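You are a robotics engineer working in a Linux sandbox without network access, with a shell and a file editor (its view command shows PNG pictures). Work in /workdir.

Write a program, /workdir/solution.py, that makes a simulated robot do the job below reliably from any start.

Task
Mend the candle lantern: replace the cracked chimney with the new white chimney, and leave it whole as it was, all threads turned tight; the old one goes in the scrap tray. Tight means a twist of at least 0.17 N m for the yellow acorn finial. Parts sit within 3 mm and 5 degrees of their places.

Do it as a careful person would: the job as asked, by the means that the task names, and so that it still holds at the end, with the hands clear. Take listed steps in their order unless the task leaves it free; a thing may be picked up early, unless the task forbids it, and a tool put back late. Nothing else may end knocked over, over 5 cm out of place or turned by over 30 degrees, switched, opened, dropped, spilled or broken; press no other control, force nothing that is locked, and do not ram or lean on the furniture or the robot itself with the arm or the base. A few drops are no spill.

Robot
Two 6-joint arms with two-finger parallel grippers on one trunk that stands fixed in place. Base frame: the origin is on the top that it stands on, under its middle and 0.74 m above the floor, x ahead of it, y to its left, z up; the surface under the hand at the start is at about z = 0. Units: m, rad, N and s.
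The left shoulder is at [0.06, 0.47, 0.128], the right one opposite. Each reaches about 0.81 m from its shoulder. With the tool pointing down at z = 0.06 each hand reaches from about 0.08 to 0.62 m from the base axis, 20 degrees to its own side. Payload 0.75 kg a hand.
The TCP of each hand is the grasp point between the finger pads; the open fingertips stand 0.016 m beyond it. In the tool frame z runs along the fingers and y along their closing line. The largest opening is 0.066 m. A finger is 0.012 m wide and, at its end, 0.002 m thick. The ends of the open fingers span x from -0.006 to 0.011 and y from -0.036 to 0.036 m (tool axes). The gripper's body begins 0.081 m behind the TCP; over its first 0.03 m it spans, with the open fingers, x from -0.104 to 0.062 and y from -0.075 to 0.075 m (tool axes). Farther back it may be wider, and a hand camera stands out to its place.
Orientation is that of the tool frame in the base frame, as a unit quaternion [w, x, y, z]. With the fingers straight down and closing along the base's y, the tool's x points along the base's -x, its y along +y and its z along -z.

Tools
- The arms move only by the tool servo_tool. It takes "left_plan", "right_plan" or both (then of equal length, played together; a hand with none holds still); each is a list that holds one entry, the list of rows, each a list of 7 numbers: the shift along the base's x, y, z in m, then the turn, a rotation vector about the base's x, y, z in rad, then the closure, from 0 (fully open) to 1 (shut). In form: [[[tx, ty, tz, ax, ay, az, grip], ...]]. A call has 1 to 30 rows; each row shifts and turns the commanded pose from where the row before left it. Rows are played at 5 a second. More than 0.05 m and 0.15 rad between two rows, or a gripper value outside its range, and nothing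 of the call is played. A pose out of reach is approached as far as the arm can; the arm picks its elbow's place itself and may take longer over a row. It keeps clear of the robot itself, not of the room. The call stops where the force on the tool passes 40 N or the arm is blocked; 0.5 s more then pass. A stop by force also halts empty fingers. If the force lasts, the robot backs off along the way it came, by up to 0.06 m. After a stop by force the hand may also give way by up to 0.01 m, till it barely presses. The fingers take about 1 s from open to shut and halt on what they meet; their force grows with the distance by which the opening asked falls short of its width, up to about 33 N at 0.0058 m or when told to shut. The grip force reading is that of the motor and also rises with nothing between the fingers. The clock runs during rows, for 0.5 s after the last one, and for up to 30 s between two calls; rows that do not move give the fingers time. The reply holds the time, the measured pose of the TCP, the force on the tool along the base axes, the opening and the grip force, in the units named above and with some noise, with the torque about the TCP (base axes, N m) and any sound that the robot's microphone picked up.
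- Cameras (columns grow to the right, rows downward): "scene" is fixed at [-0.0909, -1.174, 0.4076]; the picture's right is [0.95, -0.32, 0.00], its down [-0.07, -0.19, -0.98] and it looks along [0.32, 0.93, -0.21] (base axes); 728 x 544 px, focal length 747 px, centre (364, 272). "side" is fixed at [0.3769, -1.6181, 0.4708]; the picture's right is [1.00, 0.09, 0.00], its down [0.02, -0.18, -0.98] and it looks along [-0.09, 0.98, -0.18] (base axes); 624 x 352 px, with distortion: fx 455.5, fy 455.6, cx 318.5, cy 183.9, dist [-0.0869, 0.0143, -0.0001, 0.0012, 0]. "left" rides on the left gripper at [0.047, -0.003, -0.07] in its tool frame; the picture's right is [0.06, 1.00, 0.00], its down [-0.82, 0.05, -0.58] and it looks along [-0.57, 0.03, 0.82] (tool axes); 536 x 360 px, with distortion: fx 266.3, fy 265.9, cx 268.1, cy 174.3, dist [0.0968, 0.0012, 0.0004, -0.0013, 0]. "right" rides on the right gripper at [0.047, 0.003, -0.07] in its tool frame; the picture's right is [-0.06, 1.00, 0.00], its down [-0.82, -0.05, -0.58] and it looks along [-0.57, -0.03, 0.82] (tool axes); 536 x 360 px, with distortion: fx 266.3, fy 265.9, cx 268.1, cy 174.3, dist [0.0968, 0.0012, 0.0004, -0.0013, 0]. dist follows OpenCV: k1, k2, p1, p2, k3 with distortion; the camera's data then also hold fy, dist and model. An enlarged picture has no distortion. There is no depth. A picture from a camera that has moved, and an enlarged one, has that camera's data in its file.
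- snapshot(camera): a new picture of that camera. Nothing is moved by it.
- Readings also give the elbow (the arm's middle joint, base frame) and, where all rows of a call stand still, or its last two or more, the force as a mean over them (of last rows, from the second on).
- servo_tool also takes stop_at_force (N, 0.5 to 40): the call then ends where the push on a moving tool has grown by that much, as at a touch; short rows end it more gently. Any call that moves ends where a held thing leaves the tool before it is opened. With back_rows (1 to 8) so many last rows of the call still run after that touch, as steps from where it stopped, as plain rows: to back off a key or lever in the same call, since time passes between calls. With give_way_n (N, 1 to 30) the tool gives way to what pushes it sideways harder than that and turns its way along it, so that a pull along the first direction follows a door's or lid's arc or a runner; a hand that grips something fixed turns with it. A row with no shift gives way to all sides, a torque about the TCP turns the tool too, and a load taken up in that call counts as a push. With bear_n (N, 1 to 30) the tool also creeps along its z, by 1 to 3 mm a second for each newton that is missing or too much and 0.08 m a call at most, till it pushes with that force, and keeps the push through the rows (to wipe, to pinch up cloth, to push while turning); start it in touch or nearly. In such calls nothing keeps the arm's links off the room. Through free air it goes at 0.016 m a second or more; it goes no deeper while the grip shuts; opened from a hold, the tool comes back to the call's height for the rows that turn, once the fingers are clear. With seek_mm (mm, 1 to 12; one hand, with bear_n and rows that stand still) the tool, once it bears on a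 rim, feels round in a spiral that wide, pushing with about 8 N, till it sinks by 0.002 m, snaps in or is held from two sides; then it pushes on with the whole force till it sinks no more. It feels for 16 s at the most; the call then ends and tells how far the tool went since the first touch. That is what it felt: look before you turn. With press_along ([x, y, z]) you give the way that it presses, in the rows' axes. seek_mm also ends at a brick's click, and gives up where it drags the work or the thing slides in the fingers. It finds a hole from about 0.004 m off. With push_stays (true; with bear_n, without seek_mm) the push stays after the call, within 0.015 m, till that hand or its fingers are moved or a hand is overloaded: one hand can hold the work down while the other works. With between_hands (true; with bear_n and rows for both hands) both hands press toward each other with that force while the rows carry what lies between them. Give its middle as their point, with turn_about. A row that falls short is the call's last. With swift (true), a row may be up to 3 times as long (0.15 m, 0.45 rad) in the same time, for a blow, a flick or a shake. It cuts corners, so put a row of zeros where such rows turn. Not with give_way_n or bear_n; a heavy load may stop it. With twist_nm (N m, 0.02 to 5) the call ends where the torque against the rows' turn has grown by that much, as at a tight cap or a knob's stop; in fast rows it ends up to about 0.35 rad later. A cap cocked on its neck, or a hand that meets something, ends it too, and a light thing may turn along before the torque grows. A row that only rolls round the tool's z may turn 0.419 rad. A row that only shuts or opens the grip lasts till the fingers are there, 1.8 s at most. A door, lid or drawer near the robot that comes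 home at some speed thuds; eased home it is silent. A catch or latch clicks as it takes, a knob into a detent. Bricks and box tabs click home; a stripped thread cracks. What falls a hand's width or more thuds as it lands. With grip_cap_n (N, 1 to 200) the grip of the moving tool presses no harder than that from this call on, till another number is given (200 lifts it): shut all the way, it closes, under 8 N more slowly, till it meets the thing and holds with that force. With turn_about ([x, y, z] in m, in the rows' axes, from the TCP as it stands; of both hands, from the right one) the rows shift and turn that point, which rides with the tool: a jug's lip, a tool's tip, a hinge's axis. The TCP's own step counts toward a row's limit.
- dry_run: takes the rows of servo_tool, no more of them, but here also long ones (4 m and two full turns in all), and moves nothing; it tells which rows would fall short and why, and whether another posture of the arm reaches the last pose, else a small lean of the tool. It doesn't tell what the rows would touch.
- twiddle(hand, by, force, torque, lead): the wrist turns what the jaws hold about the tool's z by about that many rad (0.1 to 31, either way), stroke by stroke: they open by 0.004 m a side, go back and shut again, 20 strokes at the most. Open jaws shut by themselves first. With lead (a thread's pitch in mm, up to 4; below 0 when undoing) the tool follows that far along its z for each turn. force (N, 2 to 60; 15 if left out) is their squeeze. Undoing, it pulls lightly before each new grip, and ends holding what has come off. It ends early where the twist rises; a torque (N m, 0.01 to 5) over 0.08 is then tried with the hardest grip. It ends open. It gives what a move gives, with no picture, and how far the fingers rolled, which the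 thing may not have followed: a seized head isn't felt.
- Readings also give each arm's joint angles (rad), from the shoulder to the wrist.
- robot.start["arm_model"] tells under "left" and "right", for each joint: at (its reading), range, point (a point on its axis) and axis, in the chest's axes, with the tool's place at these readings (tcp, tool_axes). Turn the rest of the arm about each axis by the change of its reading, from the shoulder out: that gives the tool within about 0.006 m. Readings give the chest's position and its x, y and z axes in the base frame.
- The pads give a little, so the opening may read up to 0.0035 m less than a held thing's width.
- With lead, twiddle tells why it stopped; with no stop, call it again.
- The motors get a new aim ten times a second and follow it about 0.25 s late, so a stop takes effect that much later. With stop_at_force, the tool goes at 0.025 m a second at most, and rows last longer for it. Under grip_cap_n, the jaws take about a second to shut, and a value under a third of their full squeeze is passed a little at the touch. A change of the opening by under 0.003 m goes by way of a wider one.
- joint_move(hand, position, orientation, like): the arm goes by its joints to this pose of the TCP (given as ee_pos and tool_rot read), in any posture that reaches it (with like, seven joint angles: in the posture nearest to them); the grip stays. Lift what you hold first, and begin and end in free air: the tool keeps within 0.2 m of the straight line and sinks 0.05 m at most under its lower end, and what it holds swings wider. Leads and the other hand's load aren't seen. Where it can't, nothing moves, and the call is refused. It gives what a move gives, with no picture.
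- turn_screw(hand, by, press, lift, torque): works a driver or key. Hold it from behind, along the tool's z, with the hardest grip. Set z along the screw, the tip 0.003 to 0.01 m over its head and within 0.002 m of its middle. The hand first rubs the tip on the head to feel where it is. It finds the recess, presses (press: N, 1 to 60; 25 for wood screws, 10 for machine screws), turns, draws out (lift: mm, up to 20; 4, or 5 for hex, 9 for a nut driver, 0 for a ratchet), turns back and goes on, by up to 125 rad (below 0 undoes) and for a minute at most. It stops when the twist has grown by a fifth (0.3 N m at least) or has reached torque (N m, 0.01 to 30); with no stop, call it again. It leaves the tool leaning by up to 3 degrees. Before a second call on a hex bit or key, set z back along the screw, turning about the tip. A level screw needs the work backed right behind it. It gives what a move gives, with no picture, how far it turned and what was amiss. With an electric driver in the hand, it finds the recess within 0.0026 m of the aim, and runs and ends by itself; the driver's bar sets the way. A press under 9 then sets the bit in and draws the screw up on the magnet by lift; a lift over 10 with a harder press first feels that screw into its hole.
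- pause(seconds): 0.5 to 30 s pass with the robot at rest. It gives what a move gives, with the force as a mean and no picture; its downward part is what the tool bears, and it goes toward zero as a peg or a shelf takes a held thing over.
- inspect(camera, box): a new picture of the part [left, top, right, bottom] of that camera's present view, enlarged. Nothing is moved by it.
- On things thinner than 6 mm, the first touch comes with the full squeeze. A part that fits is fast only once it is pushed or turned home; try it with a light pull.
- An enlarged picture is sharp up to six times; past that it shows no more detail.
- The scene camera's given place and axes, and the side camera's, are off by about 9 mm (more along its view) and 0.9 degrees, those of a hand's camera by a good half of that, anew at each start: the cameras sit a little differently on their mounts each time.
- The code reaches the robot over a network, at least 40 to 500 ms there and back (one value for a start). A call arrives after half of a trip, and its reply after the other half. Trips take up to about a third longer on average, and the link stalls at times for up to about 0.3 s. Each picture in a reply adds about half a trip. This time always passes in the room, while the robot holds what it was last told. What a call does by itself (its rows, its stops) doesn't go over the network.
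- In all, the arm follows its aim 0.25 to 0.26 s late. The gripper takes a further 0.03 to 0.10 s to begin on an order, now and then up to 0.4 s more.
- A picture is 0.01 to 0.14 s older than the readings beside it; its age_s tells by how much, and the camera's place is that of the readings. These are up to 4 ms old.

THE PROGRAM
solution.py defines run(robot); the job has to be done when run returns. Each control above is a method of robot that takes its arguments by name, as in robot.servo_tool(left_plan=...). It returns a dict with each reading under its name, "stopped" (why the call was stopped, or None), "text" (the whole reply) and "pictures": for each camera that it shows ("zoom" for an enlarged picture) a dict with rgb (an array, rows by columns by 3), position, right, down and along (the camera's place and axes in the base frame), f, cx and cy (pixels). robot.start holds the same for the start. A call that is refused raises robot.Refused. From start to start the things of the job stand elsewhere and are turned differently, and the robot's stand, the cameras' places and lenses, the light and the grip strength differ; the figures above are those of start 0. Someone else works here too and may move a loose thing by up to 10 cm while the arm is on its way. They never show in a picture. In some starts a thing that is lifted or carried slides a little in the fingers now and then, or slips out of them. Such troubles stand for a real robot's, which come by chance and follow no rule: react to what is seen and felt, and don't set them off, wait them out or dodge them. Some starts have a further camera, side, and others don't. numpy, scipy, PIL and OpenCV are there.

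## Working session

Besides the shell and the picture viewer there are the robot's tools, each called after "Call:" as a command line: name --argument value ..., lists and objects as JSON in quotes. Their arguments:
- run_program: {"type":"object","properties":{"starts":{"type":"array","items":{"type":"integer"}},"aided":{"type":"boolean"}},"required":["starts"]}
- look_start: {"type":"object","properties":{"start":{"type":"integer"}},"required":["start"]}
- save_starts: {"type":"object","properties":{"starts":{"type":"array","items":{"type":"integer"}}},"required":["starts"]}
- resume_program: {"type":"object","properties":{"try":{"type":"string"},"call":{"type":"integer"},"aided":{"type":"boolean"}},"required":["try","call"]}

Start 0 reads:
clock: 0.0
left_ee_pos: [0.2736, 0.0924, 0.3084]
left_tool_rot: [-0.003, 0.002, 1.0, 0.006]
left_contact_force: [0.0, -0.2, 0.3]
left_wrist_torque: [0.02, 0.05, 0.01]
left_grip_width: 0.0657
left_grip_force: 0.0
left_joint angles: [1.056, 0.363, 0.0, 0.792, 0.0, 2.0, 1.051]
left_elbow: [0.1394, 0.3295, 0.3875]
right_ee_pos: [0.2664, -0.1114, 0.3079]
right_tool_rot: [-0.004, -0.002, 1.0, -0.007]
right_contact_force: [-0.5, -0.1, -0.2]
right_wrist_torque: [-0.01, -0.04, 0.0]
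right_grip_width: 0.066
right_grip_force: 0.0
right_joint angles: [1.049, 0.265, 0.0, 0.946, 0.002, 1.948, 1.044]
right_elbow: [0.1263, -0.3521, 0.3999]
chest position: [-0.0001, 0.0, 0.1279]
chest axes: [[1.0, 0.0, 0.0], [0.0, 1.0, 0.0], [0.0, 0.0, 1.0]]
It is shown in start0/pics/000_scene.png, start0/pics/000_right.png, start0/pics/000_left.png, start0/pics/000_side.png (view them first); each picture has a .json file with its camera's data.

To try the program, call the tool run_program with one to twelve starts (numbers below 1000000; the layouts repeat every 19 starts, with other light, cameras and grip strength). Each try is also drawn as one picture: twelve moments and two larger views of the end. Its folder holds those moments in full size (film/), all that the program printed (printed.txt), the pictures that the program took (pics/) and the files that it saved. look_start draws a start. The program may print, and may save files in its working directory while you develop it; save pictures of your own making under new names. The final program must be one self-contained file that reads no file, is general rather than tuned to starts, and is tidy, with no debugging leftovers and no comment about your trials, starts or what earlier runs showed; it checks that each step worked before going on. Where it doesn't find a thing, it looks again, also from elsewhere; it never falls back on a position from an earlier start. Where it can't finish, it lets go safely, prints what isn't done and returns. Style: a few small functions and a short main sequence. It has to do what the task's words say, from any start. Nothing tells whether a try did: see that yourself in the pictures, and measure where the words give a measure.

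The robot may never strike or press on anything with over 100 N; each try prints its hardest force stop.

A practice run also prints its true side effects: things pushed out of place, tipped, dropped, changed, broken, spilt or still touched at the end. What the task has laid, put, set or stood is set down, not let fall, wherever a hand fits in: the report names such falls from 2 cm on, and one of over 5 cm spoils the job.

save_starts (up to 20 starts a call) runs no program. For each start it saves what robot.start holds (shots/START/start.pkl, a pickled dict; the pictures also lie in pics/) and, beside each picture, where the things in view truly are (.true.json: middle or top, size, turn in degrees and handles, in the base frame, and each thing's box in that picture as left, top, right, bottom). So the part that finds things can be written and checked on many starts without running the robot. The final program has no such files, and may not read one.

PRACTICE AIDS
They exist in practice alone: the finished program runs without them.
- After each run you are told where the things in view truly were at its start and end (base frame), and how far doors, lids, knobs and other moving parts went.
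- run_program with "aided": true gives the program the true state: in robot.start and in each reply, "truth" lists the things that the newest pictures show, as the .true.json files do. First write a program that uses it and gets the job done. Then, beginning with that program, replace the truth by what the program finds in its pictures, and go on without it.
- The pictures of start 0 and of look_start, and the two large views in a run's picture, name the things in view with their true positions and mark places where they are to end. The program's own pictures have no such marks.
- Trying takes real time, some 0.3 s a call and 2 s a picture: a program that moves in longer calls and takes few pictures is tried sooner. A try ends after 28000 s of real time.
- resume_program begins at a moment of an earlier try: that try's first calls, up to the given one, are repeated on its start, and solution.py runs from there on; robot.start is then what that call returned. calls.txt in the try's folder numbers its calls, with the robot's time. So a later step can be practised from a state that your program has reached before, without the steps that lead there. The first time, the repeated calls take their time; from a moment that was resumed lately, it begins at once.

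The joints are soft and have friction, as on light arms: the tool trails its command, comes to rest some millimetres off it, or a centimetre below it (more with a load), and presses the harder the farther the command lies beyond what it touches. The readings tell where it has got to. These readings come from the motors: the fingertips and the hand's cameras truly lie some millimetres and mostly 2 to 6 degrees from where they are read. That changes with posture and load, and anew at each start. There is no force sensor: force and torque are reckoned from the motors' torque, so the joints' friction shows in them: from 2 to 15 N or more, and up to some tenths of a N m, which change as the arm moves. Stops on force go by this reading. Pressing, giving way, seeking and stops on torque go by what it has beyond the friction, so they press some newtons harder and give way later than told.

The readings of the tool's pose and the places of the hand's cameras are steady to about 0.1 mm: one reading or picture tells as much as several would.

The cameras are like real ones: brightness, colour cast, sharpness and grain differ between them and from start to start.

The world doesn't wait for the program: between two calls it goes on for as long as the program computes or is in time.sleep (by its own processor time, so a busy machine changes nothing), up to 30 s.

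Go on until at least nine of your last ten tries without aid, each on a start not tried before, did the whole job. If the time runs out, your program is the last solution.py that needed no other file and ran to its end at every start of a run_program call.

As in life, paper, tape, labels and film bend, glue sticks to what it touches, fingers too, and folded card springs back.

```bash
cd /workdir; ls -laR . | head -60; cat start0/pics/*.json; nproc; free -g; python3 -V
```

```text
.:
total 16
drwxr-xr-x  4 agent agent 4096 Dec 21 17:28 .
drwxr-xr-x 22 root  root  4096 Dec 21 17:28 ..
drwxr-xr-x  2 agent agent 4096 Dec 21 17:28 pics
drwxr-xr-x  3 agent agent 4096 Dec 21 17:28 start0

./pics:
total 8
drwxr-xr-x 2 agent agent 4096 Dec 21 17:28 .
drwxr-xr-x 4 agent agent 4096 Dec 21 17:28 ..

./start0:
total 12
drwxr-xr-x 3 agent agent 4096 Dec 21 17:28 .
drwxr-xr-x 4 agent agent 4096 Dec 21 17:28 ..
drwxr-xr-x 2 agent agent 4096 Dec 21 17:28 pics

./start0/pics:
total 1264
drwxr-xr-x 2 agent agent   4096 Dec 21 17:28 .
drwxr-xr-x 3 agent agent   4096 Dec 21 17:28 ..
-rw-r--r-- 1 agent agent    274 Jan  1  1970 000_left.json
-rw-r--r-- 1 agent agent 253755 Jan  1  1970 000_left.png
-rw-r--r-- 1 agent agent    276 Jan  1  1970 000_right.json
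-rw-r--r-- 1 agent agent 259085 Jan  1  1970 000_right.png
-rw-r--r-- 1 agent agent    199 Jan  1  1970 000_scene.json
-rw-r--r-- 1 agent agent 486484 Jan  1  1970 000_scene.png
-rw-r--r-- 1 agent agent    277 Jan  1  1970 000_side.json
-rw-r--r-- 1 agent agent 265937 Jan  1  1970 000_side.png
{"position": [0.227, 0.0888, 0.3793], "right": [-0.0558, 0.9984, 0.0124], "down": [0.8204, 0.0387, 0.5705], "along": [0.5691, 0.042, -0.8212], "f": 266.3, "cx": 268.1, "cy": 174.3, "fy": 265.9, "dist": [0.0968, 0.0012, 0.0004, -0.0013, 0], "model": "radial", "age_s": 0.026}{"position": [0.22, -0.1071, 0.3777], "right": [0.055, 0.9984, -0.0149], "down": [0.8212, -0.0367, 0.5696], "along": [0.5681, -0.0436, -0.8218], "f": 266.3, "cx": 268.1, "cy": 174.3, "fy": 265.9, "dist": [0.0968, 0.0012, 0.0004, -0.0013, 0], "model": "radial", "age_s": 0.035}{"position": [-0.0909, -1.174, 0.4076], "right": [0.9466, -0.3224, 0.0], "down": [-0.0662, -0.1943, -0.9787], "along": [0.3156, 0.9264, -0.2053], "f": 747.3, "cx": 364.0, "cy": 272.0, "age_s": 0.043}{"position": [0.3769, -1.6181, 0.4708], "right": [0.9957, 0.0925, 0.0], "down": [0.0167, -0.1793, -0.9836], "along": [-0.0909, 0.9794, -0.1801], "f": 455.5, "cx": 318.5, "cy": 183.9, "fy": 455.6, "dist": [-0.0869, 0.0143, -0.0001, 0.0012, 0], "model": "radial", "age_s": 0.075}2
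               total        used        free      shared  buff/cache   available
Mem:               3           0           3           0           0           3
Swap:              0           0           0
Python 3.13.15
```

View /workdir/start0/pics/000_scene.png

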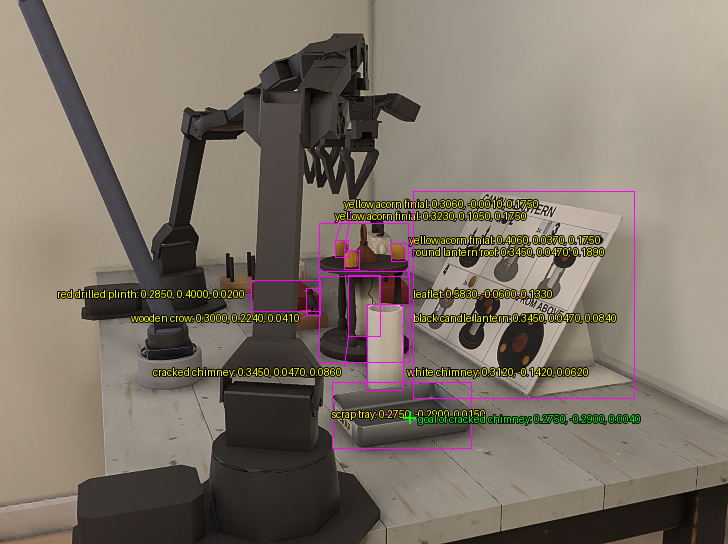

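View /workdir/start0/pics/000_right.png

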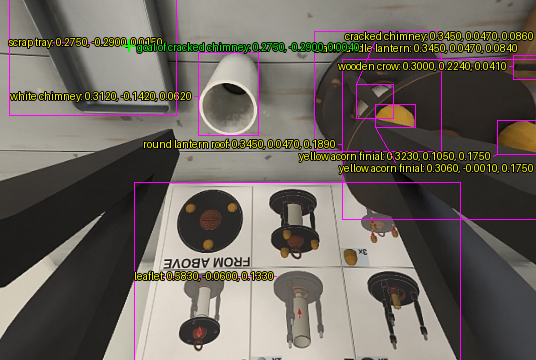

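View /workdir/start0/pics/000_left.png

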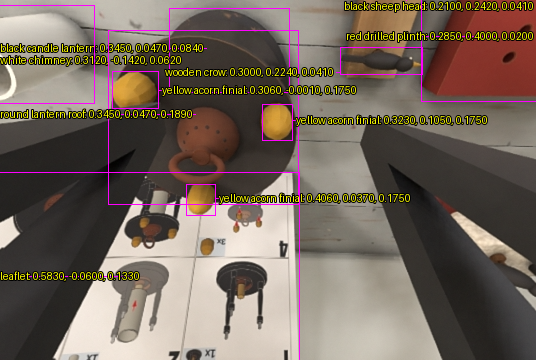

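View /workdir/start0/pics/000_side.png

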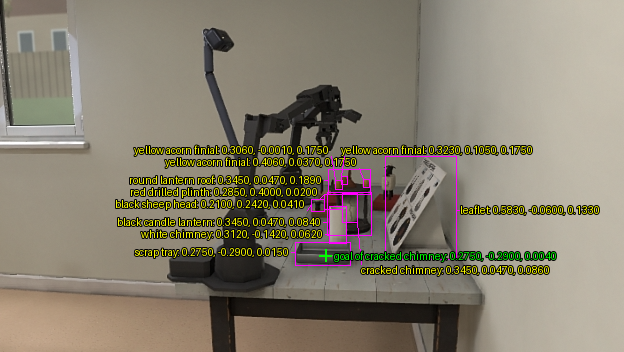

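Call:
save_starts --starts '[0,1,2,3,4,5,6,7,8,9,10,11,12,13,14,15,16,17,18]'

```text
shots/0: start.pkl, pics/000_scene.true.json, pics/000_right.true.json, pics/000_left.true.json, pics/000_side.true.json
shots/1: start.pkl, pics/000_scene.true.json, pics/000_right.true.json, pics/000_left.true.json, pics/000_side.true.json
shots/2: start.pkl, pics/000_scene.true.json, pics/000_right.true.json, pics/000_left.true.json, pics/000_side.true.json
shots/3: start.pkl, pics/000_scene.true.json, pics/000_right.true.json, pics/000_left.true.json, pics/000_side.true.json
shots/4: start.pkl, pics/000_scene.true.json, pics/000_right.true.json, pics/000_left.true.json, pics/000_side.true.json
shots/5: start.pkl, pics/000_scene.true.json, pics/000_right.true.json, pics/000_left.true.json, pics/000_side.true.json
shots/6: start.pkl, pics/000_scene.true.json, pics/000_right.true.json, pics/000_left.true.json, pics/000_side.true.json
shots/7: start.pkl, pics/000_scene.true.json, pics/000_right.true.json, pics/000_left.true.json, pics/000_side.true.json
shots/8: start.pkl, pics/000_scene.true.json, pics/000_right.true.json, pics/000_left.true.json, pics/000_side.true.json
shots/9: start.pkl, pics/000_scene.true.json, pics/000_right.true.json, pics/000_left.true.json, pics/000_side.true.json
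shots/10: start.pkl, pics/000_scene.true.json, pics/000_right.true.json, pics/000_left.true.json, pics/000_side.true.json
shots/11: start.pkl, pics/000_scene.true.json, pics/000_right.true.json, pics/000_left.true.json, pics/000_side.true.json
shots/12: start.pkl, pics/000_scene.true.json, pics/000_right.true.json, pics/000_left.true.json, pics/000_side.true.json
shots/13: start.pkl, pics/000_scene.true.json, pics/000_right.true.json, pics/000_left.true.json, pics/000_side.true.json
shots/14: start.pkl, pics/000_scene.true.json, pics/000_right.true.json, pics/000_left.true.json, pics/000_side.true.json
shots/15: start.pkl, pics/000_scene.true.json, pics/000_right.true.json, pics/000_left.true.json, pics/000_side.true.json
shots/16: start.pkl, pics/000_scene.true.json, pics/000_right.true.json, pics/000_left.true.json, pics/000_side.true.json
shots/17: start.pkl, pics/000_scene.true.json, pics/000_right.true.json, pics/000_left.true.json, pics/000_side.true.json
shots/18: start.pkl, pics/000_scene.true.json, pics/000_right.true.json, pics/000_left.true.json, pics/000_side.true.json
```

```bash
cd /workdir; ls -R shots/0; cat shots/0/pics/000_scene.true.json; echo; python3 -c "
import pickle
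s=pickle.load(open('shots/0/start.pkl','rb'))
for k,v in s.items():
    if k=='pictures':
        for c,p in v.items(): print(c,{a:(b if a!='rgb' else b.shape) for a,b in p.items()})
    else: print(k,repr(v))
"; pip list 2>/dev/null
```

```text
shots/0:
pics
start.pkl

shots/0/pics:
000_left.json
000_left.png
000_left.true.json
000_right.json
000_right.png
000_right.true.json
000_scene.json
000_scene.png
000_scene.true.json
000_side.json
000_side.png
000_side.true.json
{"time_s": 0.0, "things": [{"name": "black candle lantern", "centre": [0.345, 0.047, 0.084], "size": [0.164, 0.164, 0.168], "yaw": -99.0, "tilt": 0, "foot_top_z": [0.0, 0.169], "box": [319, 271, 409, 362]}, {"name": "white chimney", "centre": [0.312, -0.142, 0.062], "size": [0.056, 0.056, 0.124], "yaw": -135.0, "tilt": 0, "foot_top_z": [0.0, 0.124], "box": [367, 304, 403, 390]}, {"name": "round lantern roof", "centre": [0.345, 0.047, 0.189], "size": [0.156, 0.156, 0.079], "yaw": -99.0, "tilt": 0, "foot_top_z": [0.15, 0.229], "box": [319, 223, 408, 276]}, {"name": "yellow acorn finial", "centre": [0.406, 0.037, 0.175], "size": [0.025, 0.025, 0.031], "yaw": -99.0, "tilt": 0, "foot_top_z": [0.16, 0.191], "box": [391, 243, 405, 261]}, {"name": "yellow acorn finial", "centre": [0.323, 0.105, 0.175], "size": [0.025, 0.025, 0.031], "yaw": -99.0, "tilt": 0, "foot_top_z": [0.16, 0.191], "box": [335, 240, 348, 257]}, {"name": "yellow acorn finial", "centre": [0.306, -0.001, 0.175], "size": [0.025, 0.025, 0.031], "yaw": -99.0, "tilt": 0, "foot_top_z": [0.16, 0.191], "box": [344, 250, 359, 269]}, {"name": "cracked chimney", "centre": [0.345, 0.047, 0.086], "size": [0.056, 0.056, 0.124], "yaw": -99.0, "tilt": 0, "foot_top_z": [0.024, 0.148], "box": [348, 275, 380, 336]}, {"name": "scrap tray", "top": [0.275, -0.29, 0.004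], "size": [0.114, 0.154], "yaw": -90.0}, {"name": "wooden crow", "centre": [0.3, 0.224, 0.041], "size": [0.08, 0.018, 0.062], "yaw": -90.0, "tilt": 0, "foot_top_z": [0.01, 0.073], "box": [306, 288, 320, 315]}, {"name": "black sheep head", "centre": [0.21, 0.242, 0.041], "size": [0.048, 0.054, 0.062], "yaw": -90.0, "tilt": 0, "foot_top_z": [0.01, 0.072]}, {"name": "scrap tray", "centre": [0.275, -0.29, 0.015], "size": [0.12, 0.16, 0.03], "yaw": -90.0, "tilt": 0, "foot_top_z": [0.0, 0.03], "box": [332, 382, 471, 448]}, {"name": "leaflet", "centre": [0.583, -0.06, 0.133], "size": [0.42, 0.193, 0.265], "yaw": -90.0, "tilt": 0, "foot_top_z": [0.0, 0.265], "box": [413, 191, 634, 398]}, {"name": "red drilled plinth", "centre": [0.285, 0.4, 0.02], "size": [0.18, 0.11, 0.04], "yaw": -90.0, "tilt": 0, "foot_top_z": [0.0, 0.04], "box": [251, 280, 320, 311]}]}
stopped None
text 'clock: 0.0\nleft_ee_pos: [0.2736, 0.0924, 0.3084]\nleft_tool_rot: [-0.003, 0.002, 1.0, 0.006]\nleft_contact_force: [0.0, -0.2, 0.3]\nleft_wrist_torque: [0.02, 0.05, 0.01]\nleft_grip_width: 0.0657\nleft_grip_force: 0.0\nleft_joint angles: [1.056, 0.363, 0.0, 0.792, 0.0, 2.0, 1.051]\nleft_elbow: [0.1394, 0.3295, 0.3875]\nright_ee_pos: [0.2664, -0.1114, 0.3079]\nright_tool_rot: [-0.004, -0.002, 1.0, -0.007]\nright_contact_force: [-0.5, -0.1, -0.2]\nright_wrist_torque: [-0.01, -0.04, 0.0]\nright_grip_width: 0.066\nright_grip_force: 0.0\nright_joint angles: [1.049, 0.265, 0.0, 0.946, 0.002, 1.948, 1.044]\nright_elbow: [0.1263, -0.3521, 0.3999]\nchest position: [-0.0001, 0.0, 0.1279]\nchest axes: [[1.0, 0.0, 0.0], [0.0, 1.0, 0.0], [0.0, 0.0, 1.0]]'
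clock 0.0
left_ee_pos [0.2736, 0.0924, 0.3084]
left_tool_rot [-0.003, 0.002, 1.0, 0.006]
left_contact_force [0.0, -0.2, 0.3]
left_wrist_torque [0.02, 0.05, 0.01]
left_grip_width 0.0657
left_grip_force 0.0
left_joint angles [1.056, 0.363, 0.0, 0.792, 0.0, 2.0, 1.051]
left_elbow [0.1394, 0.3295, 0.3875]
right_ee_pos [0.2664, -0.1114, 0.3079]
right_tool_rot [-0.004, -0.002, 1.0, -0.007]
right_contact_force [-0.5, -0.1, -0.2]
right_wrist_torque [-0.01, -0.04, 0.0]
right_grip_width 0.066
right_grip_force 0.0
right_joint angles [1.049, 0.265, 0.0, 0.946, 0.002, 1.948, 1.044]
right_elbow [0.1263, -0.3521, 0.3999]
chest position [-0.0001, 0.0, 0.1279]
chest axes [[1.0, 0.0, 0.0], [0.0, 1.0, 0.0], [0.0, 0.0, 1.0]]
scene {'position': array([-0.0909, -1.174 ,  0.4076]), 'right': array([ 0.9466, -0.3224,  0.    ]), 'down': array([-0.0662, -0.1943, -0.9787]), 'along': array([ 0.3156,  0.9264, -0.2053]), 'f': 747.3, 'cx': 364.0, 'cy': 272.0, 'age_s': 0.043, 'rgb': (544, 728, 3)}
right {'position': array([ 0.22  , -0.1071,  0.3777]), 'right': array([ 0.055 ,  0.9984, -0.0149]), 'down': array([ 0.8212, -0.0367,  0.5696]), 'along': array([ 0.5681, -0.0436, -0.8218]), 'f': 266.3, 'cx': 268.1, 'cy': 174.3, 'fy': 265.9, 'dist': array([ 0.0968,  0.0012,  0.0004, -0.0013,  0.    ]), 'model': 'radial', 'age_s': 0.035, 'rgb': (360, 536, 3)}
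left {'position': array([0.227 , 0.0888, 0.3793]), 'right': array([-0.0558,  0.9984,  0.0124]), 'down': array([0.8204, 0.0387, 0.5705]), 'along': array([ 0.5691,  0.042 , -0.8212]), 'f': 266.3, 'cx': 268.1, 'cy': 174.3, 'fy': 265.9, 'dist': array([ 0.0968,  0.0012,  0.0004, -0.0013,  0.    ]), 'model': 'radial', 'age_s': 0.026, 'rgb': (360, 536, 3)}
side {'position': array([ 0.3769, -1.6181,  0.4708]), 'right': array([0.9957, 0.0925, 0.    ]), 'down': array([ 0.0167, -0.1793, -0.9836]), 'along': array([-0.0909,  0.9794, -0.1801]), 'f': 455.5, 'cx': 318.5, 'cy': 183.9, 'fy': 455.6, 'dist': array([-0.0869,  0.0143, -0.0001,  0.0012,  0.    ]), 'model': 'radial', 'age_s': 0.075, 'rgb': (352, 624, 3)}
arm_model {'left': {'at': [1.05627, 0.36303, 0.0, 0.79325, 0.0007, 1.99997, 1.05156], 'range': [[-3.05433, 3.05433], [-1.81514, 1.22173], [0.0, 0.0], [0.03491, 3.10669], [-3.05433, 3.05433], [-1.8326, 2.19911], [-3.05433, 3.05433]], 'point': [[0.06, 0.47, -0.048], [0.06, 0.47, 0.0], [0.06, 0.47, 0.0], [0.1398, 0.3288, 0.2594], [0.2299, 0.1695, 0.3399], [0.275, 0.0898, 0.3802], [0.2742, 0.0911, 0.2755]], 'axis': [[0.0, 0.0, -1.0], [0.8705, 0.4922, 0.0], [0.0, 0.0, 0.0], [0.8705, 0.4922, 0.0], [-0.4505, 0.7967, -0.4028], [0.8706, 0.4919, -0.0006], [0.0077, -0.0124, 0.9999]], 'slides': [False, False, False, False, False, False, False], 'tcp': [0.2735, 0.0923, 0.1805], 'tool_axes': [[-1.0, 0.0041, 0.0069], [0.0042, 0.9999, 0.0123], [-0.0069, 0.0124, -0.9999]]}, 'right': {'at': [1.04842, 0.26564, 0.0, 0.94527, 0.00087, 1.94726, 1.04371], 'range': [[-3.05433, 3.05433], [-1.81514, 1.22173], [0.0, 0.0], [0.03491, 3.10669], [-3.05433, 3.05433], [-1.8326, 2.19911], [-3.05433, 3.05433]], 'point': [[0.06, -0.47, -0.048], [0.06, -0.47, 0.0], [0.06, -0.47, 0.0], [0.128, -0.352, 0.2739], [0.2214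, -0.1897, 0.3443], [0.2681, -0.1086, 0.3795], [0.2671, -0.1101, 0.2748]], 'axis': [[0.0, 0.0, 1.0], [-0.8666, 0.499, 0.0], [0.0, 0.0, 0.0], [-0.8666, 0.499, 0.0], [0.467, 0.8111, 0.3522], [-0.8668, 0.4987, 0.0008], [-0.009, -0.0139, -0.9999]], 'slides': [False, False, False, False, False, False, False], 'tcp': [0.2664, -0.1114, 0.1798], 'tool_axes': [[-1.0, -0.0042, 0.0083], [-0.0043, 0.9999, -0.0139], [-0.0082, -0.0139, -0.9999]]}}
```

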